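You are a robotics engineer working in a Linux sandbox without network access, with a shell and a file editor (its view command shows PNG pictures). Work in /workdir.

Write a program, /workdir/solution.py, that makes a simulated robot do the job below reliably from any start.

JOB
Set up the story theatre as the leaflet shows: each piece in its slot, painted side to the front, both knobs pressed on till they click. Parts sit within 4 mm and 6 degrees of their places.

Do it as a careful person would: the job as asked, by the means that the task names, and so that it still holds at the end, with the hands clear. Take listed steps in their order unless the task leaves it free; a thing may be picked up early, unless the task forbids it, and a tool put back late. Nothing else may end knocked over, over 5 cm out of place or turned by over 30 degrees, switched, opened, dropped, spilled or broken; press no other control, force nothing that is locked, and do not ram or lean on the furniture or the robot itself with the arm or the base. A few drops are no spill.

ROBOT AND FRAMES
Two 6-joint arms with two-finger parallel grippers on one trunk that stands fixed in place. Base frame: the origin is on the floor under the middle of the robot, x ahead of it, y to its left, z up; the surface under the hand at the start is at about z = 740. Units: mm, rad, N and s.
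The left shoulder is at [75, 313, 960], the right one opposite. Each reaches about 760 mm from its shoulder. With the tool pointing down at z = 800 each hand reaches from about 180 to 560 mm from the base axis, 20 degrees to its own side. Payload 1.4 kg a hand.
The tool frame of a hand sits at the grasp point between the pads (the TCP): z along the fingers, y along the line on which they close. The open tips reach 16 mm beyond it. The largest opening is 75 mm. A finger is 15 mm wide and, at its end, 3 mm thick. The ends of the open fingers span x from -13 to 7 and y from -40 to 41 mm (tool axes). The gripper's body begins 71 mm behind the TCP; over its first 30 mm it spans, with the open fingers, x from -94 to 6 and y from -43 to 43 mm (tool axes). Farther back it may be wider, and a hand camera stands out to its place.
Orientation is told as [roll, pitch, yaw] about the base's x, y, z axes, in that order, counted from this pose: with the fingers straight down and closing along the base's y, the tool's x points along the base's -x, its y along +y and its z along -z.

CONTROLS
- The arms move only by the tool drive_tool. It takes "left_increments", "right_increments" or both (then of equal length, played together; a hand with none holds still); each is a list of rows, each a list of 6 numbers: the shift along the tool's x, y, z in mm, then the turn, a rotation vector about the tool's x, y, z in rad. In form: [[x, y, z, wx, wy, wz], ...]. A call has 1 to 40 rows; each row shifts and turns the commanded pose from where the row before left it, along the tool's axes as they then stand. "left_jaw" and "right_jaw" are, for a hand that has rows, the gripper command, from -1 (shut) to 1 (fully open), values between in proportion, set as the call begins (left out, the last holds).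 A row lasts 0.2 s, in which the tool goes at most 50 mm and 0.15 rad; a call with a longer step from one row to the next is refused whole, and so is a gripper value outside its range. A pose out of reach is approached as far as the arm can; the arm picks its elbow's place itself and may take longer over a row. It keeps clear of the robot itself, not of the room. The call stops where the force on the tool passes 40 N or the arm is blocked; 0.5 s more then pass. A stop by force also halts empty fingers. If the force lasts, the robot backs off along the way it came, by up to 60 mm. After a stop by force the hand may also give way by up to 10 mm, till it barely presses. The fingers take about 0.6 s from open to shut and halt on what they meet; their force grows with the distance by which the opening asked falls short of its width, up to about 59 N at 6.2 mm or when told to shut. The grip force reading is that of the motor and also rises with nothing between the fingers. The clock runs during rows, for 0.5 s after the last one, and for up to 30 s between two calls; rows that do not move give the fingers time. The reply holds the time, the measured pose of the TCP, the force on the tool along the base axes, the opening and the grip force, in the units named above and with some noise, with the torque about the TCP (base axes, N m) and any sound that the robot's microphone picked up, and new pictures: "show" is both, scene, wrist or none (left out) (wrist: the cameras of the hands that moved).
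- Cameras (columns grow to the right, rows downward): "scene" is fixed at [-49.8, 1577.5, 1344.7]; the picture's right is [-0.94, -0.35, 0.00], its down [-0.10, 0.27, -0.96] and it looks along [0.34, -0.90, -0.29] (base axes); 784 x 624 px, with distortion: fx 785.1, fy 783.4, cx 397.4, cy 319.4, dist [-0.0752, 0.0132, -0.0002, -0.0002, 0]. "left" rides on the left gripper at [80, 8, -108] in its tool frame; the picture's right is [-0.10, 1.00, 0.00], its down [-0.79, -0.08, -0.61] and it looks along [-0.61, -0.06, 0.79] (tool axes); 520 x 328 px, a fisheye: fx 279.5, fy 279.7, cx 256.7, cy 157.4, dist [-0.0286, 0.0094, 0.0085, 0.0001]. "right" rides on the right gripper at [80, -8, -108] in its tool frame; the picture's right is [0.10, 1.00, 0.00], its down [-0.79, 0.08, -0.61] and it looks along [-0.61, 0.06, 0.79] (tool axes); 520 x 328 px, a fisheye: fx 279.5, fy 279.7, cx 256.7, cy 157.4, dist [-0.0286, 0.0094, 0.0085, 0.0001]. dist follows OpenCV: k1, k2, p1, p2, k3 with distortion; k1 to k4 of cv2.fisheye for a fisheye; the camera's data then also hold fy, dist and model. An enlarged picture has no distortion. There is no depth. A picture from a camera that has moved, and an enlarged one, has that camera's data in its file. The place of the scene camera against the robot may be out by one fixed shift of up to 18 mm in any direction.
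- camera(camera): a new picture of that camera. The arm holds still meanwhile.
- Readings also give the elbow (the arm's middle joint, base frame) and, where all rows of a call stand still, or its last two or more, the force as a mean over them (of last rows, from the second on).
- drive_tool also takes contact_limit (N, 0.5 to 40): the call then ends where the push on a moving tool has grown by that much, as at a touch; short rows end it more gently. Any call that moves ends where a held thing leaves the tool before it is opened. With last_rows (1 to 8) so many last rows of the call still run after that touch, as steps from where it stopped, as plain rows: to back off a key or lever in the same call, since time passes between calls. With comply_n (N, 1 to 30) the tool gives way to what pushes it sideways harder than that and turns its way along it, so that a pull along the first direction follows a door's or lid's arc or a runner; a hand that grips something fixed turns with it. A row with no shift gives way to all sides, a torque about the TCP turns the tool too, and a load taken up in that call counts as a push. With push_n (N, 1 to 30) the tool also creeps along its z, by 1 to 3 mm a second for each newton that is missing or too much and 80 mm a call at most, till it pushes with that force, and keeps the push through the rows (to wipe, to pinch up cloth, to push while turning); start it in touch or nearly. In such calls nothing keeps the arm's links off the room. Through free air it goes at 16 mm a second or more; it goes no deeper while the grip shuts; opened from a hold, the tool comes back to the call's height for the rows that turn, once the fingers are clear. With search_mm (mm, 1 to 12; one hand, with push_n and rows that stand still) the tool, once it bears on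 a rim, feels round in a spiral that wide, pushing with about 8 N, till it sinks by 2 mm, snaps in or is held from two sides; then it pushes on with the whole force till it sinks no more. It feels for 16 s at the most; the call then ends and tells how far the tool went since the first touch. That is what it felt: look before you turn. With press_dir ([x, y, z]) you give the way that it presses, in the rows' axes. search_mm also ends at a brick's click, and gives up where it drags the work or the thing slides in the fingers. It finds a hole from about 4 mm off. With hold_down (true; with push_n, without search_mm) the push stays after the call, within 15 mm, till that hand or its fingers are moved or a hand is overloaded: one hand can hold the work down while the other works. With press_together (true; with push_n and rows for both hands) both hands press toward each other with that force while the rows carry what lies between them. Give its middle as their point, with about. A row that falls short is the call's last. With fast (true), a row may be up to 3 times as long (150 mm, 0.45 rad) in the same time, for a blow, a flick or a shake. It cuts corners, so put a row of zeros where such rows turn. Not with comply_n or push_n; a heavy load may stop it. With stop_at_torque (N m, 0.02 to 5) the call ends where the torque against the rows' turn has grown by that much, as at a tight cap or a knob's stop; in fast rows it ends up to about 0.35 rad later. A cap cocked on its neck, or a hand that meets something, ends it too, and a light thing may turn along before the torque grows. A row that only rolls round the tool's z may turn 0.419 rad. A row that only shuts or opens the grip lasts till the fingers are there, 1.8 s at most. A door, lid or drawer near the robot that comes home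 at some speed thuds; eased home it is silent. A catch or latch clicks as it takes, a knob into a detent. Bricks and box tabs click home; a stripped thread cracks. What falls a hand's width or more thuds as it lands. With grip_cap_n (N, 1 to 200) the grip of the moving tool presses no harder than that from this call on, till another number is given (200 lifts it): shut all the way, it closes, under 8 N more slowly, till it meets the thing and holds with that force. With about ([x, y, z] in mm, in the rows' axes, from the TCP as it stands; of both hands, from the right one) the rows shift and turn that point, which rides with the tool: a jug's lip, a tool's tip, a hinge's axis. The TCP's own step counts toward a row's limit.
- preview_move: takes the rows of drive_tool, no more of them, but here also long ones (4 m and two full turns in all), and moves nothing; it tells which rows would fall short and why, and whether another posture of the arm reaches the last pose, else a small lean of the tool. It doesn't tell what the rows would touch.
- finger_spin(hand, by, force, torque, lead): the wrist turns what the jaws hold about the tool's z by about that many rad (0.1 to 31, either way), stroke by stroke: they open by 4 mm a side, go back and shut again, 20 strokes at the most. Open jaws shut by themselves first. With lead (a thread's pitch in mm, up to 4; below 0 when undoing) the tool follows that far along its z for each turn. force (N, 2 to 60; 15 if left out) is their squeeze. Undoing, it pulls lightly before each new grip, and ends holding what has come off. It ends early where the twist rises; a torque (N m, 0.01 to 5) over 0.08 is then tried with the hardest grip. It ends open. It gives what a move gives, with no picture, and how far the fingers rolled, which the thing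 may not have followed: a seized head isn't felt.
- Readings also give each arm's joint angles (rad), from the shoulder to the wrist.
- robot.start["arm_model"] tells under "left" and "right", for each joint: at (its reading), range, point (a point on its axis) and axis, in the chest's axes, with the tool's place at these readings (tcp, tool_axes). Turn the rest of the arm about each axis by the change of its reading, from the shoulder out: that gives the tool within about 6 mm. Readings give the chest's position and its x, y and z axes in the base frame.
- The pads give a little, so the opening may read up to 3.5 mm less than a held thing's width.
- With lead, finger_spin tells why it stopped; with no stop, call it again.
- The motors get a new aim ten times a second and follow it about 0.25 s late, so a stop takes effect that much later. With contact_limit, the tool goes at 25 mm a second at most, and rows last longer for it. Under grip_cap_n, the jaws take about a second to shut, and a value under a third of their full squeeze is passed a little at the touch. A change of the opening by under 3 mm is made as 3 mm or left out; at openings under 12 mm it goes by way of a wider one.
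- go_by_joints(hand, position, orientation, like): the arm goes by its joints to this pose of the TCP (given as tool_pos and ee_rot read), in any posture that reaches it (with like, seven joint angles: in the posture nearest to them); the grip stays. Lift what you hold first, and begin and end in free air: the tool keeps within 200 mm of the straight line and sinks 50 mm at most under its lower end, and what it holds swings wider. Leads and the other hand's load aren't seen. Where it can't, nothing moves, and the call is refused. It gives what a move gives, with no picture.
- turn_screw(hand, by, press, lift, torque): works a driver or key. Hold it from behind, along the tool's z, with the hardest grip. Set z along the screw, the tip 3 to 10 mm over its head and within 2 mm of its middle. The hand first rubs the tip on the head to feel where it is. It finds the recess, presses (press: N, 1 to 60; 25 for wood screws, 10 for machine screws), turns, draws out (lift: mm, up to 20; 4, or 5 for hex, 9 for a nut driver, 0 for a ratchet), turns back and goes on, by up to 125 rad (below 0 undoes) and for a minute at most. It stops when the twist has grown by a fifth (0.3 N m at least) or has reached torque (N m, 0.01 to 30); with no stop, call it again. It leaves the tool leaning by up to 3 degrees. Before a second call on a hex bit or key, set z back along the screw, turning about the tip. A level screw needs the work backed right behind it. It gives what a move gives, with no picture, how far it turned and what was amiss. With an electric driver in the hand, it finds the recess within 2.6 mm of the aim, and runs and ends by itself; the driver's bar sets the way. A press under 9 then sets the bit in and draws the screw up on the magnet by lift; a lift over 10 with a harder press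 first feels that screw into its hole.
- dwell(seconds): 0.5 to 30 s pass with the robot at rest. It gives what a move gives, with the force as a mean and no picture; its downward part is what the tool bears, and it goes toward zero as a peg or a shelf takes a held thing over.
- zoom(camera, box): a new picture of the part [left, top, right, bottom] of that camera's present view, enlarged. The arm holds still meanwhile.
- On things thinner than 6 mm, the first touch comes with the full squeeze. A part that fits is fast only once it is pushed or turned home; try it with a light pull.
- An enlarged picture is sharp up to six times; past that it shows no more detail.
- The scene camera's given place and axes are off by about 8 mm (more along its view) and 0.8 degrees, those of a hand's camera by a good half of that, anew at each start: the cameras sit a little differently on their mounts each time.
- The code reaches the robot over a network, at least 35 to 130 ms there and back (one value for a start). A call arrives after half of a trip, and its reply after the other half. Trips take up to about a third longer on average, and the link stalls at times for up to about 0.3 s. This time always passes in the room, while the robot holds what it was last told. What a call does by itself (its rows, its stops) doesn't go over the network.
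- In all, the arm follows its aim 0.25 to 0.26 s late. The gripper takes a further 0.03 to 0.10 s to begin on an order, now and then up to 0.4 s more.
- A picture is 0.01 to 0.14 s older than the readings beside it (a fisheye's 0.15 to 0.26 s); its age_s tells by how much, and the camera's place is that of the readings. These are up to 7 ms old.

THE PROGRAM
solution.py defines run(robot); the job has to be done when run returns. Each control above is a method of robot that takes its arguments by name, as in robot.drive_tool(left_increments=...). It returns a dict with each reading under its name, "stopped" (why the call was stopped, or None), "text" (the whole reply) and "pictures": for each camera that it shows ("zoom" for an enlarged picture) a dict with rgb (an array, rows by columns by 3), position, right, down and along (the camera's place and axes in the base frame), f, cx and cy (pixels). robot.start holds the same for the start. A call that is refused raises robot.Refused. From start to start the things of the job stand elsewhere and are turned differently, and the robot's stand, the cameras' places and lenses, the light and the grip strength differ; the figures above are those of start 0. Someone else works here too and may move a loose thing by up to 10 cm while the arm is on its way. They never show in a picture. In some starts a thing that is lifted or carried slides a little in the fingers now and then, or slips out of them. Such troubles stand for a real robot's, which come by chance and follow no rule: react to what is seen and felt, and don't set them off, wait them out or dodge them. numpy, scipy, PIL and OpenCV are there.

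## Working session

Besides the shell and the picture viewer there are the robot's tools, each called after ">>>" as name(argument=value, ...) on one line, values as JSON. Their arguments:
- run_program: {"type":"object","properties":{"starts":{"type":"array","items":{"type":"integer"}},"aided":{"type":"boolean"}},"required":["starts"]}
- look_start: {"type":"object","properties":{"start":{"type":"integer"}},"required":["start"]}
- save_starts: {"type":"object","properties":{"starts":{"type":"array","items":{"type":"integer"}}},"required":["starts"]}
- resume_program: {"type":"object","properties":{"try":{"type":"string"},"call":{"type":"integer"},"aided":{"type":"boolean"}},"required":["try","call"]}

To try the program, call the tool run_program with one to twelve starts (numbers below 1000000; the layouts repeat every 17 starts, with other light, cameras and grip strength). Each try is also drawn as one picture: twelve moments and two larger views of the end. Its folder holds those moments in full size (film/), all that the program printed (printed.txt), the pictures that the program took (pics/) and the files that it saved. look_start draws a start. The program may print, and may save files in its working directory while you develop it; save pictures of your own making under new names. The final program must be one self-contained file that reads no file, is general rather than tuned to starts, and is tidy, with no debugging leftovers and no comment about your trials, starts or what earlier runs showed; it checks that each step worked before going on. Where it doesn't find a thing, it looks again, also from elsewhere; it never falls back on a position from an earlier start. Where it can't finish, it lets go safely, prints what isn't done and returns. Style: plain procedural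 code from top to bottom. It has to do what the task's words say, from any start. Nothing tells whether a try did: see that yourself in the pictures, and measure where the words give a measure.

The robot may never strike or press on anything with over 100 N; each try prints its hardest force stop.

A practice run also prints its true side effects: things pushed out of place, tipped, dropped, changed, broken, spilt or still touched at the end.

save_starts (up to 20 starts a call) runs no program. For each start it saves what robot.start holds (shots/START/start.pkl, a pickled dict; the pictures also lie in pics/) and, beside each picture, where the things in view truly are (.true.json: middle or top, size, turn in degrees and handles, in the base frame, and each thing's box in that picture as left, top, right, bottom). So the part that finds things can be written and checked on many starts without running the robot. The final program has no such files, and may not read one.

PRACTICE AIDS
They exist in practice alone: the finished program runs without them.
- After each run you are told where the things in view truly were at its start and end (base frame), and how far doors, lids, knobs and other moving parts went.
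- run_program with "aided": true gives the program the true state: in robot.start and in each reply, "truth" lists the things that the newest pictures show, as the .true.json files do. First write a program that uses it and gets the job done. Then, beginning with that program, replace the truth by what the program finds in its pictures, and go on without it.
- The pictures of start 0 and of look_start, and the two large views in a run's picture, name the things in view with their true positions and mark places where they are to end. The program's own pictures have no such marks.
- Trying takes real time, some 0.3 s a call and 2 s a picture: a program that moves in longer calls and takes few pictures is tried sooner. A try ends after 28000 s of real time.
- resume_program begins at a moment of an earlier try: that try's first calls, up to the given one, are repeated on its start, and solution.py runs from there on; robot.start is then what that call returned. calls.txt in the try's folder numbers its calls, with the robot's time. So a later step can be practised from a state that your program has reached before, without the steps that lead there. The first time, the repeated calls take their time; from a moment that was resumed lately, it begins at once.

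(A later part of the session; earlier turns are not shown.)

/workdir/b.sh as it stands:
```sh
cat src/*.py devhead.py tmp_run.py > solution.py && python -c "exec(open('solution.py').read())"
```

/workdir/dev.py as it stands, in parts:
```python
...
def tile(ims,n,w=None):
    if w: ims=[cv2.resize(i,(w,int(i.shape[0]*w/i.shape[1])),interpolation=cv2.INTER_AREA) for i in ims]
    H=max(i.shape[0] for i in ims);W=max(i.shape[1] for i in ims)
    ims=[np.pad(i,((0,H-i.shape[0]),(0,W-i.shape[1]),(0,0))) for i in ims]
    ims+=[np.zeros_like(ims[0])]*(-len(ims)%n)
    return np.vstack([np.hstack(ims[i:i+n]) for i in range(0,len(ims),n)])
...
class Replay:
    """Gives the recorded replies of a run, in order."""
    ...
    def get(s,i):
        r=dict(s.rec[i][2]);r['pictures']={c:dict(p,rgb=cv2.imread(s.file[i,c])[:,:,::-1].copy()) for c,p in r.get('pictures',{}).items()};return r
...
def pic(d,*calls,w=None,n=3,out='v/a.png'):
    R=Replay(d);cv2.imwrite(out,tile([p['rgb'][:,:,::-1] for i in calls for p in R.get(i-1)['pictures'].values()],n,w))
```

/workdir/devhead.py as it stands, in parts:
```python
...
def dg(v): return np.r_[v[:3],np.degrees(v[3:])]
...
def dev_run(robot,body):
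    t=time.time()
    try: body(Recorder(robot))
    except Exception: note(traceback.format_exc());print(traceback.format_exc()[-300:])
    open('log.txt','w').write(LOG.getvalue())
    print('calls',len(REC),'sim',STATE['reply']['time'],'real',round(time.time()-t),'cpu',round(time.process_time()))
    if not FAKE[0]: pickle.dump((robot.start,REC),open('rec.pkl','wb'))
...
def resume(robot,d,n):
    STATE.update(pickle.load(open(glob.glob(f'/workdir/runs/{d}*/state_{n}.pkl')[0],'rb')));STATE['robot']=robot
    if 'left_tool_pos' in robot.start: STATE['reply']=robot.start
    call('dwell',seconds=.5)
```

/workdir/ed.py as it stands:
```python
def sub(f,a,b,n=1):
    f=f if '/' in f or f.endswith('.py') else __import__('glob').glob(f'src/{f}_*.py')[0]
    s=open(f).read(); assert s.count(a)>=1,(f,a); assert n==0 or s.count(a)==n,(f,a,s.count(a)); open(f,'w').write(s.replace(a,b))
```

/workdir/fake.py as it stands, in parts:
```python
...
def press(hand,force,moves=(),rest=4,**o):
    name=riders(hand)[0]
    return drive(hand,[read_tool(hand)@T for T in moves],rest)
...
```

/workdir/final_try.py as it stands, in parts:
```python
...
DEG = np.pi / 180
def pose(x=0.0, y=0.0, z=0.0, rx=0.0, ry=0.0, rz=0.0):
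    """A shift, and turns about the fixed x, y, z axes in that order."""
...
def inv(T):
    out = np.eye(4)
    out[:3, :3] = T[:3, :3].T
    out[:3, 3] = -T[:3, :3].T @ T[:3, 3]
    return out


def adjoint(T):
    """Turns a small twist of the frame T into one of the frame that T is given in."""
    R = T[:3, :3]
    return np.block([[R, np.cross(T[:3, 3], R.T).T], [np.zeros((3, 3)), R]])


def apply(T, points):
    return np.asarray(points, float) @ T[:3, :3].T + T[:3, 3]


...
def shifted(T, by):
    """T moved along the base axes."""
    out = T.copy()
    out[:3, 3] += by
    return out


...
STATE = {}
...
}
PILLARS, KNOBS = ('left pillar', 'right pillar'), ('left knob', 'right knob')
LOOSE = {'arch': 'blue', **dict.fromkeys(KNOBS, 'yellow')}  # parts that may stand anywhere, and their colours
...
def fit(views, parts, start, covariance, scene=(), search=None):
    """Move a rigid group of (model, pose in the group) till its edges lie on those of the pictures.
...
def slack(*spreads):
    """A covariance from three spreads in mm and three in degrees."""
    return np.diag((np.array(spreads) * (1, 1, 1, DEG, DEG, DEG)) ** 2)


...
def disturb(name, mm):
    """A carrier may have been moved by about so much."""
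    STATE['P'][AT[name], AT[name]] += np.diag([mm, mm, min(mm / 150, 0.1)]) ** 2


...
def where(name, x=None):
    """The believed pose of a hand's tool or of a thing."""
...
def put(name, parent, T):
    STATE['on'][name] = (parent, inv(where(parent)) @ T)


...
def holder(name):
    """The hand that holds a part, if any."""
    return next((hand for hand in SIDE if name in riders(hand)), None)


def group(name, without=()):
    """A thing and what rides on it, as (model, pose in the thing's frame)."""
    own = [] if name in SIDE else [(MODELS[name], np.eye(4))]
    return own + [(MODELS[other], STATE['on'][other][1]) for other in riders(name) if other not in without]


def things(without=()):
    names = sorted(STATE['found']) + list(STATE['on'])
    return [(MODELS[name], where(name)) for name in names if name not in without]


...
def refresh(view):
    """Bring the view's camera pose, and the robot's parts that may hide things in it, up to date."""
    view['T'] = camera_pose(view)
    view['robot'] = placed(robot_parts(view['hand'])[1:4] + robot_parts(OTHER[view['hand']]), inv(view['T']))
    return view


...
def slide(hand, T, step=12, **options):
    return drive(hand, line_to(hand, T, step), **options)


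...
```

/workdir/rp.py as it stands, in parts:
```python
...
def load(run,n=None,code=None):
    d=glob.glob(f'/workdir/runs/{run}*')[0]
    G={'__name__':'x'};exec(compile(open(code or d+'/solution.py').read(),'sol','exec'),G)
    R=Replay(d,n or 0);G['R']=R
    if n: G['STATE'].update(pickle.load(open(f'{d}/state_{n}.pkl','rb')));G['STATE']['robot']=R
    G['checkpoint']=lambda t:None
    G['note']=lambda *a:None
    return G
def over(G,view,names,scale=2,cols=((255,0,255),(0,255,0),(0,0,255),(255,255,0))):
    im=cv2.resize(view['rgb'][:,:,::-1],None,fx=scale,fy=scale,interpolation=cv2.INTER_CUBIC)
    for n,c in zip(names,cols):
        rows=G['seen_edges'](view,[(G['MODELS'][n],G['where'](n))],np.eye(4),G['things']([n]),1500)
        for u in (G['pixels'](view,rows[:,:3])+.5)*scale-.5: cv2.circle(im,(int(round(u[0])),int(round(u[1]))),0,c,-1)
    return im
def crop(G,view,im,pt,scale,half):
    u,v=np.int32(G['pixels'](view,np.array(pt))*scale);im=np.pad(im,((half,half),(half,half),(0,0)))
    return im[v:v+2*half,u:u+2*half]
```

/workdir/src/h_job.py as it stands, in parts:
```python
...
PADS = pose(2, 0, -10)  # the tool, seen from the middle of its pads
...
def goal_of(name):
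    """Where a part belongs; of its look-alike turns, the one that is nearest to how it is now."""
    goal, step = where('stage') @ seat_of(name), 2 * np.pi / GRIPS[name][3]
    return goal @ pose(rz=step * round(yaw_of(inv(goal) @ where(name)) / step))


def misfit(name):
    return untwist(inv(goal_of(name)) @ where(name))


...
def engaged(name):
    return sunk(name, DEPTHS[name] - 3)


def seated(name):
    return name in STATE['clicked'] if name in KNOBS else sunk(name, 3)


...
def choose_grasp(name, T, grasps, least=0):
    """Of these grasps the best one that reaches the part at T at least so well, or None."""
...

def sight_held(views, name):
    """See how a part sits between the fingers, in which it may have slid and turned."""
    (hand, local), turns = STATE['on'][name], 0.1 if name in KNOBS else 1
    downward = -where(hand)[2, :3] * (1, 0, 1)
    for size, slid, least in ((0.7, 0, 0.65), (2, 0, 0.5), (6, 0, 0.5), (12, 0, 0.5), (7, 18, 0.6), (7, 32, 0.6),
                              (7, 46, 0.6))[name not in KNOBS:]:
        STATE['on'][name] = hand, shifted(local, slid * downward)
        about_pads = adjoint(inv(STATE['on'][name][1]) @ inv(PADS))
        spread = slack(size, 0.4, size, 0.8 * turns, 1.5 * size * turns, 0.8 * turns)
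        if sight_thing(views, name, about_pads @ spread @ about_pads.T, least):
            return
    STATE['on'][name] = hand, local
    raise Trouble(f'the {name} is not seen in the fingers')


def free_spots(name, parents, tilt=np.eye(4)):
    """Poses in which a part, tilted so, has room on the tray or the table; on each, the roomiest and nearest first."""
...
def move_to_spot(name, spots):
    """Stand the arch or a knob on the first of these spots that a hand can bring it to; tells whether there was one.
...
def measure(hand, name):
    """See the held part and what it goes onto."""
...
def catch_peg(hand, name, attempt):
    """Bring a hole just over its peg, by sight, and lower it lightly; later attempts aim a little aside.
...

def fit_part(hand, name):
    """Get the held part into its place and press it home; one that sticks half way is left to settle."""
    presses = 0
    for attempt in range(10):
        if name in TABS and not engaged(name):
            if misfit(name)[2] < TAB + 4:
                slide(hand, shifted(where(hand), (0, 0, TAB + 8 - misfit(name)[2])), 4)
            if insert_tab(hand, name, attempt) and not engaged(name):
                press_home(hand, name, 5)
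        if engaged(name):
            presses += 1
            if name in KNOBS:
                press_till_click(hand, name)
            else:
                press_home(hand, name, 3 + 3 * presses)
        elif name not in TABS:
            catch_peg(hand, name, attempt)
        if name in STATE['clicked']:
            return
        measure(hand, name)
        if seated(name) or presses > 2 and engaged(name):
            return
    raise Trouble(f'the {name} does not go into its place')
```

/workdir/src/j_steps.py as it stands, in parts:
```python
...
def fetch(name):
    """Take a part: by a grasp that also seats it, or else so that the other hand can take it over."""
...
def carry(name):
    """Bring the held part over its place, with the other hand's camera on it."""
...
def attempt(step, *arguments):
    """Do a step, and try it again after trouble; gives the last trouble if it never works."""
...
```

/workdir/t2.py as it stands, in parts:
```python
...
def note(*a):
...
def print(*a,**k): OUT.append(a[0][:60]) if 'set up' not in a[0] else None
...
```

```bash
cd /workdir && grep -v "sight\|TEXT\|guess\|loose\|wider" runs/030_start70/log.txt | cut -c1-130 | head -90; grep TROUBLE runs/030_start70/log.txt
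```

```text
[1] way stage 4 38.18
[1] pinch right [ 96.    60.    47.27  23.49  -0.   178.46] 8 95.0 4 4
[7] over [ 0.11 -0.12 -0.76 -0.16  0.09 -0.03]
[9] in [ -3.18  -0.04 -14.24  -0.09   0.1   -0.15] stopped in row 31 (right hand): the force on the tool changed by as much as was
[10] pinched 7.3
[12] slid [  2.   -12.33   2.78  -2.38  -0.19   0.19] [-11.62  -4.16   0.18] None
[15] now [346.39  35.75 -85.83] [359.2   37.44 -88.33]
[15] way stage 3 36.18
[15] pinch right [ 96.    60.    47.27  23.49  -0.   178.46] 8 95.0 3 3
[21] over [ 0.07 -0.25 -0.45 -0.03 -0.19 -0.02]
[23] in [ -3.11  -0.12 -13.92  -0.02  -0.13  -0.21] stopped in row 32 (right hand): the force on the tool changed by as much as wa
[24] pinched 7.3
[25] slid [ 2.13 -9.53  1.92 -0.8  -0.03  1.65] [-8.2  -3.37 -1.13] None
[28] now [346.71  35.46 -85.71] [359.2   37.44 -88.33]
[28] way stage 3 35.81
[28] pinch right [ 96.    60.    47.27  23.49  -0.   178.46] 8 95.0 3 3
[33] over [-0.82 -0.04 -0.05  0.14 -0.21 -0.34]
[35] in [ -2.91  -1.16 -14.07   0.     0.36  -0.26] stopped in row 32 (right hand): the force on the tool changed by as much as wa
[36] pinched 7.3
[37] slid [ 2.23 -9.11  0.78 -1.02 -0.03  1.55] [-1.63  1.37  2.73] None
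[40] now [347.33  34.8  -85.79] [359.2   37.44 -88.33]
[40] way stage 3 35.13
[40] pinch right [ 96.    60.    47.27  23.49  -0.   178.46] 8 95.0 3 3
[48] over [-1.36 -2.1  -1.41  0.36 -0.41 -0.1 ]
[50] in [ -3.89   0.39 -13.75   0.34  -0.31  -0.25] stopped in row 32 (right hand): the force on the tool changed by as much as wa
[51] pinched 7.3
[52] slid [ 2.18 -9.89  1.37 -1.07 -0.03  1.85] [-8.84 -4.76  0.35] None
[55] now [347.59  34.99 -85.7 ] [359.2   37.44 -88.33]
[55] RESULT None
[55] grasp right left knob [   7.08    4.09   20.09  -54.23  -14.53 -141.29] [0.16, 0.39, 0.38]
[62] at grasp [-0.86  0.07  0.38  0.3  -0.34 -0.21]
[63] shut 19.6 [-0.68 -0.58  0.69  0.22 -0.44 -0.3 ]
[64] lifted [ 1.4   0.36 -3.95] 19.6 None
[64] checkpoint taken left knob
[71] thing left knob 0.61 [-2.54 -0.92 -0.3  -0.    0.01  0.  ]
[71] thing left knob 0.74 [-3.12 -1.15 -0.17 -0.02  0.04 -0.  ]
[71] measured left knob [-2.57  5.26 42.58  0.45  0.47  0.82]
[71] checkpoint above left knob
[74] thing left knob 0.7 [-0.4   0.16 -0.25  0.    0.   -0.  ]
[74] measured left knob [ 3.66  2.5  11.43  0.94 -0.61  1.02]
[76] over -1 [False False] [ 0.04  0.34 -0.3   0.03  0.02  0.14]
[77]  peck [-3.08 -1.64 10.58 -0.51  0.7  -0.06] [ 0.12 -0.77  4.21] None
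[79] thing left knob 0.64 [ 0.03  0.04  0.1  -0.    0.    0.  ]
[79] thing left knob 0.64 [ 0.03  0.04  0.09 -0.01  0.03  0.  ]
[79] measured left knob [ 0.4  -0.09  9.64 -0.36  0.6   0.07]
[82] thing left knob 0.66 [-0.25 -0.38 -0.1  -0.    0.    0.  ]
[82] measured left knob [-2.62 -1.36 12.12 -0.    0.36 -0.41]
[88] over -1 [False False] [-0.07  0.39 -0.11 -0.13 -0.2  -0.08]
[89]  peck [-3.45 -2.37  9.34 -0.6   1.04  0.13] [-0.77 -1.09  3.66] None
[90]  peck [-5.48 -3.33  9.63 -1.01  1.55  0.21] [-0.82 -0.98  4.92] None
[92] thing left knob 0.68 [ 0.28  0.23  0.35  0.    0.   -0.  ]
[92] measured left knob [-0.7  -0.99  9.8  -0.99  1.54  0.65]
[95] thing left knob 0.78 [-0.01 -0.09  0.   -0.    0.   -0.  ]
[95] measured left knob [-0.45 -0.5   9.86  0.21 -0.38  0.36]
[101] over 1 [False False] [ 0.1   0.18  0.08  0.09  0.13 -0.02]
[102]  peck [-1.26 -1.37 11.03 -0.24  0.39 -0.02] [-0.01 -0.54  4.45] None
[104] thing left knob 0.65 [-0.28  0.1  -0.44 -0.    0.01 -0.  ]
[104] measured left knob [-0.6  -0.82  9.82 -0.11  0.31  0.21]
[107] thing left knob 0.7 [ 0.2   0.17  0.19 -0.    0.   -0.  ]
[107] measured left knob [ 1.52 -1.4   9.99  0.33 -0.86  0.37]
[113] over 1 [False False] [ 0.35 -0.27 -0.34  0.32  0.12  0.06]
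[114]  peck [-2.01 -0.63 10.29 -0.04  0.45 -0.26] [-0.59 -1.7   4.4 ] None
[116] thing left knob 0.69 [ 0.04 -0.14 -0.21 -0.    0.01  0.  ]
[116] measured left knob [ 1.32 -1.33  9.71  0.06  0.42  0.26]
[119] thing left knob 0.71 [ 0.02 -0.14  0.   -0.    0.01  0.  ]
[119] measured left knob [ 1.34  1.36  9.92  0.56 -0.8  -0.35]
[122] over -1 [False False] [-0.09 -0.22 -0.09 -0.19 -0.18  0.24]
[123]  peck [-0.59 -2.02 10.15 -0.76  0.52  0.03] [-0.81 -0.7   3.75] None
[124]  peck [-2.01 -2.65 10.12 -1.01  0.85  0.07] [-1.76 -2.6   4.46] None
[126] thing left knob 0.73 [ 0.23 -0.06  0.47 -0.    0.    0.  ]
[126] measured left knob [ 0.97  0.9   9.63 -0.89  0.76  0.07]
[129] thing left knob 0.74 [-0.11 -0.03 -0.31 -0.    0.01  0.  ]
[129] measured left knob [ 1.17  0.91  9.89  0.   -0.65 -0.05]
[134] over -1 [False False] [-0.44  0.11  0.02  0.01 -0.17 -0.17]
[135]  peck [-2.25  0.52 10.61 -0.26  0.66  0.12] [2.05 4.43 3.83] None
[137] thing left knob 0.64 [ 0.01  0.06 -0.09 -0.    0.01  0.  ]
[137] thing left knob 0.64 [ 0.    0.07 -0.1  -0.02  0.04  0.  ]
[137] measured left knob [ 1.01  0.95  9.46 -0.19  0.59  0.43]
[140] thing left knob 0.77 [ 0.05 -0.08 -0.1  -0.    0.01  0.  ]
[140] measured left knob [ 0.32  1.64 10.63  1.08 -1.3   0.09]
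[145] over 1 [False False] [ 0.06  0.06 -0.41 -0.01  0.17  0.01]
[146]  peck [-3.86 -4.06 10.55 -0.43  0.83  0.04] [-1.67 -4.35  3.4 ] None
[148] thing left knob 0.63 [ 0.16  0.22  0.35 -0.    0.01 -0.  ]
[148] thing left knob 0.66 [ 0.15  0.24  0.35 -0.03  0.05 -0.  ]
[148] measured left knob [ 0.54  0.36  9.41 -0.28  0.75  0.34]
[151] thing left knob 0.76 [-0.34 -0.38 -0.73 -0.    0.01  0.  ]
[151] measured left knob [-0.18 -0.09  9.91  0.08 -0.64 -0.42]
[154] over 1 [False False] [-0.23 -0.09 -0.08 -0.23  0.08  0.06]
[155]  peck [-1.27 -1.79 10.18 -0.71  0.92  0.22] [0.75 1.65 2.89] None
[156]  peck [-1.25 -1.94  9.99 -0.71  0.92  0.22] [2.04 3.97 4.41] None
[182] TROUBLE the left knob does not go into its place
[245] TROUBLE the left knob is not seen in its place
[255] TROUBLE the left knob has moved
[258] TROUBLE the left knob is not where it had been
[269] TROUBLE the left knob is out of reach
[276] TROUBLE the left knob is out of reach
[282] TROUBLE the left knob is out of reach
[288] TROUBLE the left knob is out of reach
```

```bash
cd /workdir && grep -n "def pic" -A14 dev.py; cat rp.py | head -40; python -c "
exec(open('dev.py').read());pic('runs/030_start70',71,73,104,148,w=450,n=4)"; grep -v "sight\|TEXT\|guess\|loose\|wider\|thing" runs/030_start70/log.txt | cut -c1-130 | awk -F'[][]' '$2>=182 && $2<=258'
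```

```text
37:def pic(d,*calls,w=None,n=3,out='v/a.png'):
38-    R=Replay(d);cv2.imwrite(out,tile([p['rgb'][:,:,::-1] for i in calls for p in R.get(i-1)['pictures'].values()],n,w))
"""replay helpers: G=load(run, n) gives the run's own code with the state at checkpoint n"""
import dev,pickle,numpy as np,cv2,glob,sys
from dev import Replay,tile
def load(run,n=None,code=None):
    d=glob.glob(f'/workdir/runs/{run}*')[0]
    G={'__name__':'x'};exec(compile(open(code or d+'/solution.py').read(),'sol','exec'),G)
    R=Replay(d,n or 0);G['R']=R
    if n: G['STATE'].update(pickle.load(open(f'{d}/state_{n}.pkl','rb')));G['STATE']['robot']=R
    G['checkpoint']=lambda t:None
    G['note']=lambda *a:None
    return G
def over(G,view,names,scale=2,cols=((255,0,255),(0,255,0),(0,0,255),(255,255,0))):
    im=cv2.resize(view['rgb'][:,:,::-1],None,fx=scale,fy=scale,interpolation=cv2.INTER_CUBIC)
    for n,c in zip(names,cols):
        rows=G['seen_edges'](view,[(G['MODELS'][n],G['where'](n))],np.eye(4),G['things']([n]),1500)
        for u in (G['pixels'](view,rows[:,:3])+.5)*scale-.5: cv2.circle(im,(int(round(u[0])),int(round(u[1]))),0,c,-1)
    return im
def crop(G,view,im,pt,scale,half):
    u,v=np.int32(G['pixels'](view,np.array(pt))*scale);im=np.pad(im,((half,half),(half,half),(0,0)))
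    return im[v:v+2*half,u:u+2*half]
[182] measured left knob [ 1.37 -1.54  9.7  -0.33  0.55 -0.03]
[182] TROUBLE the left knob does not go into its place
[183] checkpoint taken left knob
[187] measured left knob [-0.99 -2.03 45.33 -0.11 -0.12  0.38]
[187] checkpoint above left knob
[190] measured left knob [ 3.2  -0.11 16.54  0.09 -0.44  0.11]
[192] over -1 [False False] [-0.16 -0.03  0.59 -0.05 -0.25  0.2 ]
[193]  peck [-2.94 -1.36 10.12 -0.64  0.74 -0.17] [-0.12  0.07  4.27] None
[195] measured left knob [ 0.26 -0.79  9.51 -0.49  0.68  0.02]
[198] measured left knob [-2.5  -1.94 11.96 -0.19  0.37 -0.42]
[201] over -1 [False False] [-0.22 -0.34  0.02  0.07  0.07 -0.01]
[202]  peck [-2.52 -0.9   9.8  -0.23  0.47  0.02] [0.31 2.7  3.8 ] None
[203]  peck [-2.52 -0.9   9.81 -0.23  0.47  0.02] [0.34 2.74 4.47] None
[205] measured left knob [-0.43 -0.43  9.53 -0.15  0.45  0.21]
[208] measured left knob [ 1.68  0.84 10.41  0.46 -0.64  0.08]
[214] over 1 [False False] [ 0.55  0.44 -0.71 -0.27  0.31 -0.03]
[215]  peck [-1.24 -1.44  9.9  -0.37  0.25  0.15] [0.1  0.9  3.04] None
[216]  peck [-3.06 -2.36 10.2  -0.7   0.8   0.1 ] [-1.14 -1.23  3.76] None
[218] measured left knob [ 1.62  0.48  9.27 -0.62  0.69  0.62]
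[221] measured left knob [-1.07  0.02  9.42  0.67 -0.92  0.14]
[224] over 1 [False False] [ 0.4  -0.07 -0.37  0.06  0.1  -0.09]
[225]  peck [-0.61 -0.51  3.02 -0.09  0.41 -0.07] [1.87 3.34 1.8 ] None
[226]  peck [-0.93 -1.72  2.97 -0.22  0.54  0.03] [0.53 0.24 4.09] None
[228] measured left knob [-2.54  1.36  2.27 -0.14  0.51 -0.39]
[229] knob 6 [-7.98 -3.77  1.94 -1.28  2.23 -0.31] [ 0.23 -1.2   7.43] None
[230] knob 10 [-9.33 -5.7   0.24 -1.68  2.47 -0.05] [-0.55 -1.51 10.56] None
[232] measured left knob [-4.26 -0.08  0.45 -1.6   2.49  0.25]
[233] knob 6 [-1.77 -0.23  1.65 -0.1   0.37  0.32] [-0.44 -4.13  8.36] None
[234] knob 10 [-2.75 -1.17  1.07 -0.21  0.79  0.21] [ 1.2  -0.93 11.56] None
[236] measured left knob [-4.06 -0.09  0.62 -0.11  0.8  -0.03]
[237] knob 6 [-0.37  0.73  1.4   0.41  0.07  0.01] [ 1.52 -0.56  7.97] None
[238] knob 10 [-1.75 -1.61  0.81 -0.29  0.62 -0.19] [ 1.31  0.82 11.56] None
[240] measured left knob [-4.06 -0.21  0.52 -0.31  0.62 -0.76]
[241] opened [ 4.95 -1.28 -0.38  0.54  1.07  0.07]
[245] TROUBLE the left knob is not seen in its place
[245] checkpoint seek left knob
[251] fallen left knob 0.51 [215.38 229.1  748.  ] [ 0.03  1.   -0.02]
[251] grasp left left knob [  -2.85   10.63   11.     15.7  -119.27 -119.27] [0.77, 0, 0]
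[255] TROUBLE the left knob has moved
[255] grasp left left knob [  -6.6    11.43   11.     29.58 -110.4  -110.4 ] [0.61, 0, 0]
[258] TROUBLE the left knob is not where it had been
[258] checkpoint seek left knob
```

View /workdir/v/a.png

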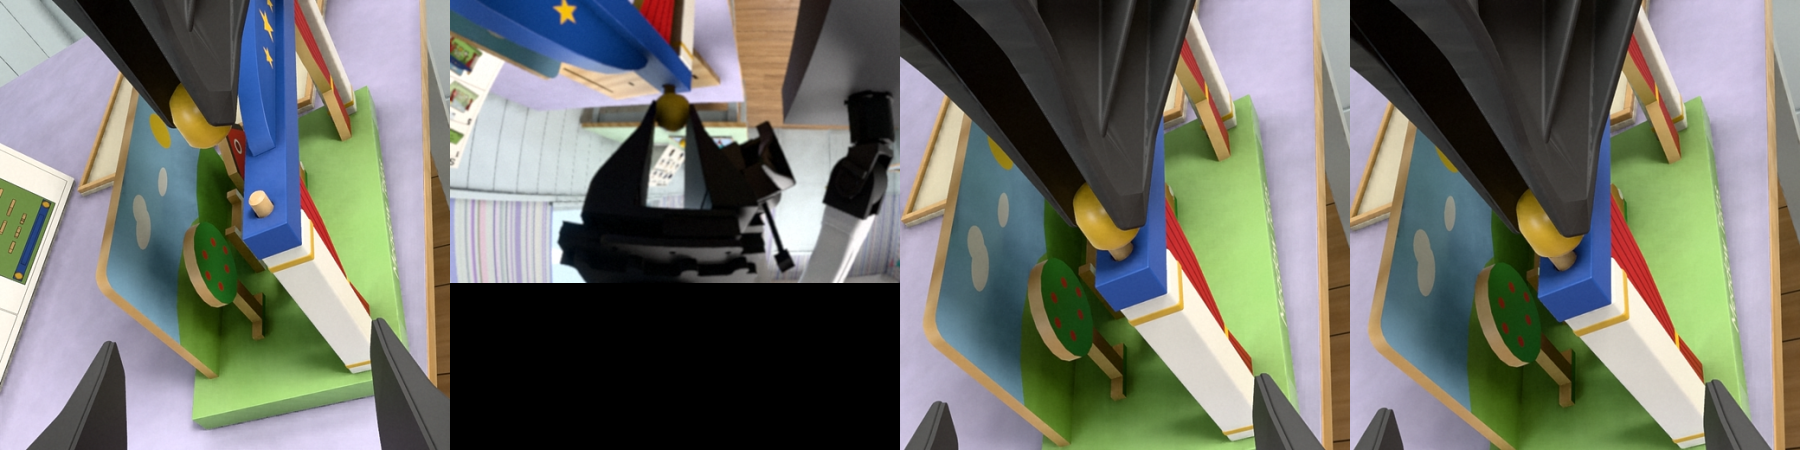

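```bash
cd /workdir && cat > t39.py <<'EOF'
import re,glob,numpy as np
rows=[]
for d in sorted(glob.glob('runs/022_*')+glob.glob('runs/027_*')):
    L=open(d+'/log.txt').read().split('\n');cur=None
    for l in L:
        m=re.search(r'grasp (\w+) (\w+) knob \[[^,]*, ([^,]*), ([^,]*),',l)
        if m: cur=dict(d=d[-2:],k=m[2][0],tilt=float(m[3]),up=float(m[4]),sh=None,n=0,st=0);rows.append(cur)
        if not cur: continue
        if 'at grasp' in l and not cur['st']: cur['at']=np.fromstring(l.split('[')[2].strip(']'),sep=' ')[[0,2]].round(1)
        if 'shut' in l and not cur['st']: cur['gap']=l.split()[2]
        if 'taken' in l: cur['st']=max(cur['st'],1)
        if cur['st']==1 and 'thing' in l: cur['sh']=np.fromstring(l.split('[')[2].strip(']'),sep=' ')[:3].round(1);cur['share']=l.split()[4]
        if cur['st']==1 and 'measured' in l: cur['st']=2
        if '] over' in l: cur['n']+=1
for r in sorted([r for r in rows if r['sh'] is not None],key=lambda r:r['tilt']): print(r['d'],r['k'],r['tilt'],r['up'],r.get('at'),r.get('gap'),r['share'],r['sh'],r['n'])
EOF
python t39.py; python -c "
exec(open('dev.py').read())
R=Replay('runs/030_start70');ims=[]
for c,(x,y) in ((71,(.45,.26)),(228,(.46,.5)),(240,(.46,.5))):
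    im=list(R.get(c-1)['pictures'].values())[0]['rgb'][:,:,::-1];h=im.shape[0];s=int(.14*h);ims.append(im[int(y*h)-s:int(y*h)+s,int(x*h)-s:int(x*h)+s])
cv2.imwrite('v/a.png',tile(ims,3,300))"
```

```text
62 l -42.0 3.0 [-1.6 -0.1] 19.7 0.53 [ 0.6 -1.1  1.4] 7
60 l -36.0 3.0 [-0.2 -0.8] 19.1 0.82 [-2.4 -0.3  0.4] 1
51 l -30.0 3.0 [0.8 0.3] 19.4 0.65 [-0.5 -0.2 -0.8] 1
58 l -30.0 3.0 [0.2 0.5] 19.5 0.72 [-0.7  0.5  1.9] 5
59 l -30.0 3.0 [-1.2  0.6] 19.8 0.77 [-1.  0. -0.] 5
56 l -24.0 3.0 [0.8 0.7] 19.0 0.64 [-1.   1.1 -2.2] 1
62 l -24.0 3.0 [1.1 1.5] 19.2 0.68 [ 0.4 -0.   0.3] 10
63 l -24.0 3.0 [-0.1  0.1] 19.9 0.79 [-0.6 -1.   0.4] 1
64 l -24.0 3.0 [-0.8 -0.2] 19.4 0.7 [ 2.2 -3.8 -2.3] 1
65 l -24.0 3.0 [0.4 0.5] 19.5 0.87 [ 0.7 -0.4  0.5] 1
66 l -24.0 3.0 [-0.5 -0.7] 19.6 0.87 [-1.  -0.3 -1.2] 1
68 l -24.0 3.0 [0.6 0.4] 19.7 0.65 [-3.2 -0.2 -1. ] 1
71 l -24.0 3.0 [2.1 1.3] 19.4 0.85 [-1.1  1.2  1.3] 1
72 l -24.0 3.0 [-0.3  0.5] 19.1 0.8 [-0.9 -0.1 -2.7] 1
73 l -24.0 3.0 [-0.2  0.2] 19.6 0.79 [ 0.  -0.4  0.4] 2
55 l -18.0 0.0 [0.2 0. ] 19.4 0.74 [ 0.1 -0.1  0.1] 0
55 l -18.0 0.0 [-0.7  1.1] 19.2 0.7 [-0.1  0.2  0.5] 0
55 l -18.0 0.0 [-1.4 -0. ] 19.5 0.74 [-0.4  0.  -0.8] 1
57 l -18.0 0.0 [0.7 0.6] 19.8 0.71 [-0.2  0.3  0.6] 0
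57 l -18.0 0.0 [-0.2 -0.6] 20.0 0.71 [-0.6  0.7 -0.1] 1
62 r -18.0 0.0 [-0.1  0.8] 19.4 0.7 [-0.8 -0.6  1.1] 0
74 l -18.0 0.0 [-1.1 -0.4] 19.2 1.0 [-0.4  0.1  0.6] 1
51 r -12.0 0.0 [0.3 0.4] 19.7 0.59 [ 1.2 -0.7 -1.5] 1
52 l -12.0 0.0 [1.  0.3] 19.5 0.71 [-0.3  0.3  0.4] 0
52 l -12.0 0.0 [ 0.7 -0.1] 19.2 0.72 [-0.4 -0.   0.1] 4
52 r -12.0 0.0 [-0.1 -0.1] 19.8 0.69 [-0.4  0.5  0.9] 1
53 r -12.0 0.0 [0.  0.8] 19.2 0.67 [ 0.3 -0.2  0.2] 10
53 r -12.0 0.0 [ 0.5 -0. ] 19.8 0.77 [-0.5  0.2  0.4] 10
55 r -12.0 0.0 [1.1 0.8] 19.4 0.69 [0.  0.2 1.6] 1
56 r -12.0 0.0 [0.6 0.6] 19.8 0.6 [0.6 0.9 0.9] 1
57 r -12.0 0.0 [ 0.3 -0. ] 20.0 0.66 [1.6 0.1 0.6] 1
58 r -12.0 0.0 [-0.7  0.4] 19.2 0.61 [ 1.8 -2.6  2.8] 3
59 r -12.0 0.0 [ 0.3 -0.5] 19.2 0.84 [-0.1 -0.1  0.5] 4
60 r -12.0 0.0 [-0.6  0.8] 20.0 0.65 [-1.7  2.6 -3.1] 10
60 r -12.0 0.0 [0.8 0.6] 19.8 0.73 [0.  0.3 0.3] 0
60 r -12.0 0.0 [-0.   0.6] 19.6 0.71 [0.1 0.1 0.5] 0
62 l -12.0 0.0 [-0.2 -0.1] 19.2 0.74 [0.3 0.1 0.2] 10
62 r -12.0 0.0 [-0.2  0.1] 20.0 0.43 [  1.    1.8 -14.1] 0
63 r -12.0 0.0 [0.2 0.2] 19.5 0.81 [-0.2  0.4  0.4] 2
64 r -12.0 0.0 [-0.4 -0. ] 19.7 0.72 [-0.5 -0.2  0.8] 1
65 r -12.0 0.0 [-0.9  0.7] 19.2 0.96 [0.6 0.2 0.8] 1
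66 r -12.0 0.0 [-0.5  0.6] 19.8 0.89 [-0.1 -0.1  0.1] 1
68 r -12.0 0.0 [-1.1 -0.6] 19.7 0.93 [-0.7 -1.8  0.1] 1
69 l -12.0 0.0 [-1.3  0.6] 19.7 0.78 [-1.3  0.5 -0.2] 1
69 r -12.0 0.0 [-0.1 -0.4] 19.9 0.85 [ 0.  -0.1  0.1] 1
70 r -12.0 0.0 [ 0.  -0.1] 19.2 0.72 [ 1.2  0.5 -1.7] 1
72 r -12.0 0.0 [0.3 1.3] 19.9 0.91 [ 0.9 -0.1  0.8] 1
73 r -12.0 0.0 [0.4 0.4] 19.3 0.76 [ 0.3 -0.2  1.3] 1
74 r -12.0 0.0 [-0.4  1. ] 19.4 1.0 [ 0.4 -0.7  0.3] 1
53 r -6.0 0.0 [-0.3  0.9] 19.2 0.72 [ 0.   0.4 -0.8] 4
60 r -6.0 0.0 [-0.5  0.2] 20.0 0.86 [-0.9  0.7 -1. ] 2
71 r -6.0 0.0 [-0.3 -0.5] 19.8 0.87 [-0.1 -1.   0.5] 1
```

View /workdir/v/a.png

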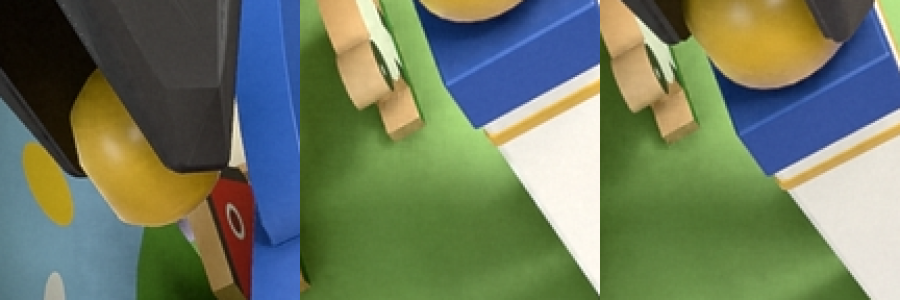

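```bash
cd /workdir && cat > t40.py <<'EOF'
from rp import *
run,n=sys.argv[1],int(sys.argv[2]);name=sys.argv[3]+' knob'
G=load(run,n);globals().update({k:v for k,v in G.items() if k not in('over','load','crop','tile','run')})
sh=G['sight_held'];cnt=[0];ims=[]
class Stop(BaseException): pass
def mine(views,name):
    sh(views,name);cnt[0]+=1
    if cnt[0] in (1,2,5,12):
        hand=holder(name);out=[];best=(0,None)
        for a in range(-30,31,10):
            P=where(hand)@inv(PADS);T=P@pose(ry=a*DEG)@inv(P)@where(name)
            ab=adjoint(inv(T)@P)
            T2,share,_=fit([refresh(v) for v in views[-1:]],group(name),T,ab@slack(2,.6,2,.1,.1,.1)@ab.T,things([name]))
            out.append(round(share,2));best=max(best,(share,T2),key=lambda b:b[0])
        print(G['R'].i if hasattr(G['R'],'i') else '',len(views),out)
        if cnt[0]==2:
            v=views[-1];p=apply(where(name),(0,0,8));ims.append(crop(G,v,over(G,v,[name,'arch','left pillar'],4),p,4,220))
            old=STATE['on'][name];put(name,hand,best[1]);ims.append(crop(G,v,over(G,v,[name],4),p,4,220));STATE['on'][name]=old
            cv2.imwrite('v/a.png',np.hstack(ims))
    if cnt[0]==12: raise Stop
G['sight_held']=mine
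try: G['fit_part'](holder(name),name)
except Stop: pass
EOF
python t40.py 027_start68 $(grep "above left knob" runs/027_start68/log.txt | sed -E 's/\[([0-9]+)\].*/\1/') left;python t40.py 027_start66 $(grep "above left knob" runs/027_start66/log.txt | sed -E 's/\[([0-9]+)\].*/\1/') left; echo; python t40.py 030 71 left
```

```text
633 2 [0.52, 0.35, 0.57, 0.73, 0.56, 0.41, 0.49]
642 2 [0.31, 0.47, 0.54, 0.78, 0.54, 0.42, 0.44]
612 2 [0.37, 0.5, 0.66, 0.8, 0.7, 0.5, 0.49]
623 2 [0.4, 0.48, 0.59, 0.84, 0.62, 0.42, 0.46]

74 2 [0.54, 0.63, 0.6, 0.84, 0.73, 0.51, 0.49]
79 2 [0.44, 0.59, 0.59, 0.83, 0.67, 0.42, 0.45]
95 2 [0.46, 0.58, 0.63, 0.92, 0.73, 0.5, 0.47]
137 2 [0.43, 0.56, 0.69, 0.9, 0.59, 0.48, 0.58]
```

View /workdir/v/a.png

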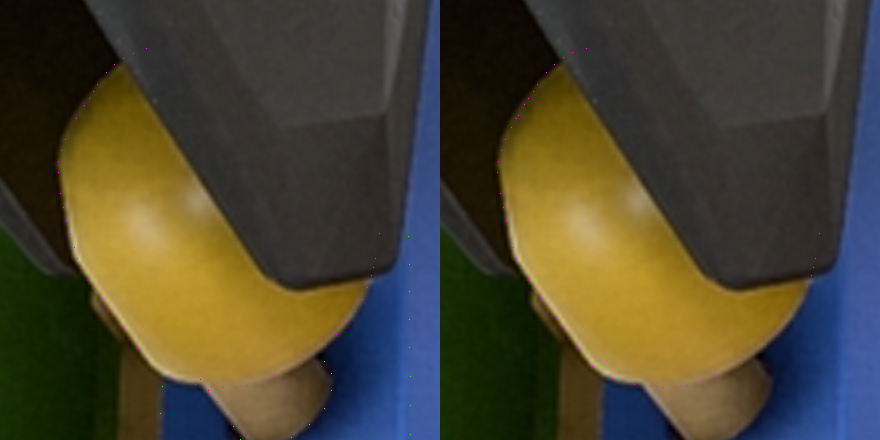

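```bash
cd /workdir && python -c "
exec(open('dev.py').read())
R=Replay('runs/030_start70');ims=[]
for c,(x,y) in ((218,(.5,.36)),(228,(.5,.33)),(240,(.45,.37)),(245,(.45,.37))):
    im=list(R.get(c-1)['pictures'].values())[0]['rgb'][:,:,::-1];h=im.shape[0];s=int(.17*h);ims.append(im[int(y*h)-s:int(y*h)+s,int(x*h)-s:int(x*h)+s])
for c in (217,227,239,244):
    im=list(R.get(c-1)['pictures'].values())[0]['rgb'][:,:,::-1];ims.append(cv2.resize(im[70:170,205:305],(300,300),interpolation=cv2.INTER_CUBIC))
cv2.imwrite('v/a.png',tile(ims,4,300))"; awk -F'[][]' '$2>=225 && $2<=245' runs/030_start70/log.txt | grep "TEXT\|thing\|sight" | cut -c1-170
```

```text
[228] sight r stage 0.77
[228] sight lz stage 0.79
[228] thing left knob 0.63 [ 1.12  0.93  0.37  0.    0.01 -0.  ]
[228] thing left knob 0.64 [ 1.13  0.94  0.37 -0.03  0.05 -0.  ]
[232] sight r stage 0.84
[232] sight lz stage 0.76
[232] thing left knob 0.79 [ 0.35  0.46  0.57 -0.   -0.   -0.  ]
[236] sight r stage 0.81
[236] sight lz stage 0.92
[236] thing left knob 0.8 [ 0.22 -0.33 -0.38 -0.   -0.    0.  ]
[240] sight r stage 0.76
[240] sight lz stage 1.0
[240] thing left knob 0.82 [-0.02 -0.07  0.05 -0.   -0.    0.  ]
[240]    TEXT heard: thud
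[245] sight r stage 0.34
[245] sight lz stage 0.57
[245] thing left knob 0.28 [ 1.06  1.51  1.98 -0.29 -0.25 -0.01]
```

View /workdir/v/a.png

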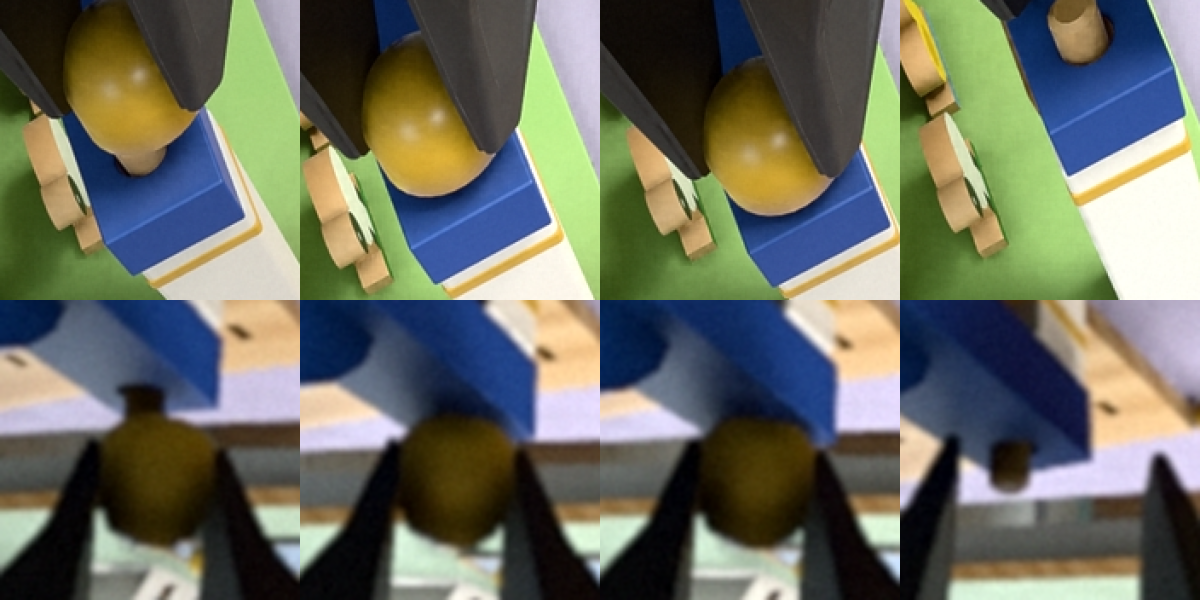

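```bash
cd /workdir && python - <<'EOF'
from ed import sub
sub('h','''    """Push a knob down its peg, harder and harder, keeping it upright; held far aslant, it is at first only set on."""
    aslant = -where(hand)[2, 2] < math.cos(36 * DEG)
    for force in (6, 10, 14, 18, 22, 26, 29)[:1 + STATE['troubles'] if aslant else None]:
''','''    """Push a knob down its peg, harder and harder, keeping it upright over its place; with no click, ease off."""
    for force in (6, 10, 14, 18, 22, 26, 29):
''')
sub('h','''            STATE['clicked'].add(name)
''','''            STATE['clicked'].add(name)
    if not seated(name):
        press(hand, 1, rest=8)
''')
sub('j','''    for choice in (steep, fair):
        if choose_grasp(name, where(name), choice):
            return choice
    for choice in (steep, fair):
        if move_to_spot(name, (T for T in free_spots(name, ['tray', 'table']) if choose_grasp(name, T, choice, 0.2))):
            return choice
    return grasps
''','''    same_hand = [grasp for grasp in grasps if any(other['hand'] == grasp['hand'] for other in fair)]
    for choice in (steep, fair, same_hand, steep, fair):
        if not choose_grasp(name, where(name), fair):
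            move_to_spot(name, (T for T in free_spots(name, ['tray', 'table']) if choose_grasp(name, T, choice, 0.2)))
    return next((choice for choice in (steep, fair) if choose_grasp(name, where(name), choice)), grasps)
''')
sub('i','.min() < 12 or','.min() < 15 or')
EOF
cat > tmp_run.py <<'EOF'


def body(robot):
    global bring_knob
    resume(robot,'027_start70',606)
    STATE['farthest']=690
    bring_knob=lambda name,grasps: [g for g in grasps if math.cos(32*DEG)<-g['G'][2,2]<math.cos(28*DEG)]
    name='left knob';fetch(name);hand=holder(name)
    for k in range(6):
        STATE['troubles']=k
        carry(name)
        for a in range(6):
            catch_peg(hand,name,a);measure(hand,name)
            if engaged(name): break
        note('RESULT',a+1,engaged(name),dg(misfit(name)))
        if k<5: slide(hand,shifted(where(hand),(0,0,45)),2);disturb('stage',3)
    note('RESULT',attempt(install,name))


def run(robot):
    dev_run(robot, body)
EOF
sh b.sh; OMP_NUM_THREADS=1 python t2.py 118,11
```

```text
118 [299, 135] bac:l18/29/16 lefpil:r42/45/38 lefkno:r42/39/39 | board off 0 0 | 325 48
11 [304, 81] bac:l12/28/11 board-6 lefpil:r60/0/0 MEET lefpil:l18/0/39 | board off 29 -13 | 339 52
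```

>>> resume_program(try="027_start70", call=606)

```text
start 70: the program ran to its end; ended at 1547 s after 237 calls; force stops 0; side effects: none; picture: runs/031_start70/film.png
truly, at the start (base frame, mm): theatre stage middle [533.0, 52.0, 751.0], turned -84.0 degrees; toy sheep middle [337.0, 441.0, 767.0], turned -73.0 degrees; toy duck middle [360.0, 366.0, 766.0], turned -73.0 degrees; toy hare middle [382.0, 294.0, 773.0], turned -73.0 degrees; apple tree middle [402.0, 469.0, 797.0], turned -73.0 degrees; meadow gate middle [427.0, 387.0, 774.0], turned -73.0 degrees; toy barn middle [452.0, 306.0, 788.0], turned -73.0 degrees; meadow backdrop middle [580.0, 434.0, 812.0], turned -73.0 degrees; left stage curtain middle [489.0, 459.0, 810.0], turned -73.0 degrees; right stage curtain middle [518.0, 363.0, 810.0], turned -73.0 degrees; stage arch middle [284.0, -197.0, 760.0], turned 88.0 degrees; stage pillar middle [563.0, -261.0, 829.0], turned -91.0 degrees; stage pillar middle [562.0, -341.0, 829.0], turned -91.0 degrees; round knob middle [423.0, -260.0, 757.0], turned -91.0 degrees; round knob middle [416.0, -317.0, 757.0], turned 25.0 degrees; scenery board middle [470.0, 401.0, 748.0], turned -73.0 degrees
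truly, at the end (base frame, mm): theatre stage middle [331.0, 47.0, 751.0], turned -86.0 degrees; toy sheep middle [311.0, 95.0, 773.0], turned -86.0 degrees; toy duck middle [315.0, 45.0, 772.0], turned -86.0 degrees; toy hare middle [318.0, -2.0, 779.0], turned -86.0 degrees; apple tree middle [348.0, 117.0, 803.0], turned -86.0 degrees; meadow gate middle [352.0, 51.0, 780.0], turned -85.0 degrees; toy barn middle [357.0, -17.0, 794.0], turned -86.0 degrees; meadow backdrop middle [391.0, 52.0, 818.0], turned -86.0 degrees; left stage curtain middle [268.0, 132.0, 816.0], turned -86.0 degrees; right stage curtain middle [281.0, -45.0, 816.0], turned -86.0 degrees; stage arch middle [274.0, 43.0, 907.0], turned 94.0 degrees; stage pillar middle [266.0, 165.0, 831.0], turned 3.0 degrees; stage pillar middle [283.0, -78.0, 831.0], turned 4.0 degrees; round knob middle [423.0, -260.0, 757.0], turned -91.0 degrees; round knob middle [266.0, 165.0, 914.0], turned -159.0 degrees; scenery board middle [458.0, 400.0, 748.0], turned -78.0 degrees
calls 237 sim 1547.0 real 825 cpu 28
```

```bash
cd /workdir && grep "RESULT\|TROUBLE\|grasp\|\] knob" runs/031_start70/log.txt | cut -c1-130; grep "measured\|peck\|\] over" runs/031_start70/log.txt | sed -E 's/ +/ /g; s/\[ /[/g; s/measured left knob/M/; s/over .*False\]/O/; s/peck/P/' | awk '{printf "%s%s %s %s %s ", ($2=="O"?"\n"$1:""),$2,$3,$4,$5}' | head -24 | cut -c1-170
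```

```text
[1] grasp right left knob [  6.73  -0.    21.66  46.59  -0.   173.87] [0.21, 0.4, 0.39]
[9] at grasp [-0.57 -0.46  1.25 -0.07 -0.04 -0.22]
[48] RESULT 3 True [-2.96  2.02  1.76 -0.18  0.68 -0.9 ]
[88] RESULT 3 True [-2.61  2.64  2.4   0.11  1.06 -0.33]
[107] RESULT 1 True [-1.    2.81  2.44  0.49  0.75  0.27]
[163] RESULT 6 False [ 0.31 -0.99  9.54  0.1   0.04  0.09]
[180] RESULT 1 True [-0.63  3.02  2.68  0.2   0.41 -0.26]
[226] RESULT 4 True [-0.98  3.2   2.38  0.68  1.19  0.12]
[230] knob 6 [-5.16  1.27  1.42  0.47  1.43  0.55] [-1.37 -3.98  7.98] None
[231] knob 10 [-4.87  1.96  0.2   0.37  1.55  0.55] [-0.76 -1.34 11.17] None
[232] knob 14 [-5.58  0.95 -0.92  0.4   1.44  0.22] [-0.74 -2.86 14.78] None
[233] knob 18 [-4.61  1.66 -2.16  0.41  1.33  0.11] [-0.19 -0.77 18.84] None
[234] knob 22 [-3.51  0.14 -6.13  0.01  0.93 -0.01] [-0.56 -2.18 22.13] None
[237] RESULT None
M [1.08 3.56 37.12 M [2.44 0.82 10.23 
[26]O [-0.96 -0.05 -1.41 P [-2.67 -0.07 9.88 P [-5.54 -0.91 10.62 M [0.92 -0.99 9.62 M [-0.46 -0.56 12.19 
[35]O [-0.21 -0.26 -0.3 P [-0.12 0.27 10.91 M [0.98 -0.79 9.75 M [-0.19 1.12 14.99 
[43]O [-0.36 0.38 -0.03 P [-2.22 -0.15 6.73 P [-5.69 -0.75 2.62 P [-7. -0.24 3.13 M [-2.96 2.02 1.76 M [-4.28 0.51 45.43 M [7.26 0.88 9.9 
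[61]O [-0.45 0.43 -0.91 P [-3.34 -0.31 9.99 P [-3.47 -0.79 10.02 M [-0.67 -1.34 9.57 M [-2.43 -1.08 11.11 
[71]O [-0.01 0.16 -0.09 P [-0.52 -0.14 10.55 M [-0.4 -0.71 9.84 M [3.88 0.36 11.22 
[83]O [-0.63 0.12 0.63 P [1.92 0.05 4.18 P [-1.97 -0. 2.55 P [-4.47 -0.47 2.68 M [-2.61 2.64 2.4 M [3.68 -2.69 41.75 M [-1.03 -0.42 10.16 
[102]O [-0.23 1.17 0.38 P [0.8 -1.61 5.24 P [-2.38 0.05 2.22 P [-3. 0.44 2.06 M [-1. 2.81 2.44 M [0.11 1.07 42.9 M [4.78 -3.06 10.01 
[117]O [0.49 0.13 0.13 P [-2.68 1.25 9.9 M [-1.05 -0.7 9.56 M [-3.97 1.03 15.59 
[125]O [-0.38 -0.45 0.03 P [-0.39 0.59 10.59 M [-0.37 -1.12 10.02 M [1.31 -0.51 12.73 
[137]O [0.09 -0.36 0.56 P [0.08 0.06 9.81 M [0.36 -0.11 9.64 M [2.18 0.02 10.93 
[146]O [-0.29 0.07 0.13 P [-0.22 0.21 10.68 M [2.45 -0.14 9.86 M [-2.56 2.9 15.07 
[153]O [0.43 0.3 -0.03 P [-5.09 2.08 10.13 M [-2.29 0.08 10.11 M [0.33 0.1 11.63 
[160]O [-0.28 -0.27 0.06 P [-3.4 -0.32 10.48 M [0.31 -0.99 9.54 M [-0.4 -3.87 40.31 M [0.41 -0.03 11.18 
[175]O [-0.24 -0.27 0.03 P [-0.51 0.71 6.6 P [-2.46 1.27 1.64 P [-2.37 1.53 1.86 M [-0.63 3.02 2.68 M [0.76 2.54 43.03 M [3.6 -2.54 10.51 
[192]O [-0.16 0.3 0.31 P [-5.22 2.73 10.09 M [-2.88 0.72 9.7 M [-3.44 0.85 13.28 
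[202]O [0.21 -0.25 -0.2 P [-0.4 0.73 10.22 M [-1.02 -0.41 9.87 M [2.04 -2.15 11.39 
[210]O [-0.09 0.5 -0.01 P [-1.25 0. 10.49 M [0.96 -1.27 9.61 M [-2.28 3.06 15.69 
[221]O [-0.39 0.16 0.14 P [0.32 0.55 5.93 P [-2.15 2.05 2.67 P [-5.3 2.89 3.08 M [-0.98 3.2 2.38 M [-1.02 3.28 2.45 
```

```bash
cd /workdir && python -c "
import pickle,numpy as np
np.set_printoptions(precision=2,suppress=True)
S=pickle.load(open('runs/027_start70/state_606.pkl','rb'))
for n in ('arch','left pillar','right pillar'): print(n,S['on'][n][1][:3,3],S['on'][n][1]@[122,0,16,1],S['on'][n][1]@[-122,0,16,1])"
python - <<'EOF'
from ed import sub
sub('tmp_run.py',"    name='left knob';","    for p in (*PILLARS,'arch'): put(p,'stage',goal_of(p))\n    name='left knob';")
EOF
sh b.sh
```

```text
arch [ -0.24 -51.02 125.  ] [-122.23  -52.49  141.      1.  ] [121.75 -49.56 141.     1.  ]
left pillar [-122.06  -56.02    0.02] [-120.07   66.31   13.09    1.  ] [-124.18 -177.58   18.94    1.  ]
right pillar [121.75 -55.69   0.01] [123.69  66.86  10.9    1.  ] [ 119.9 -176.9   21.1    1. ]
```

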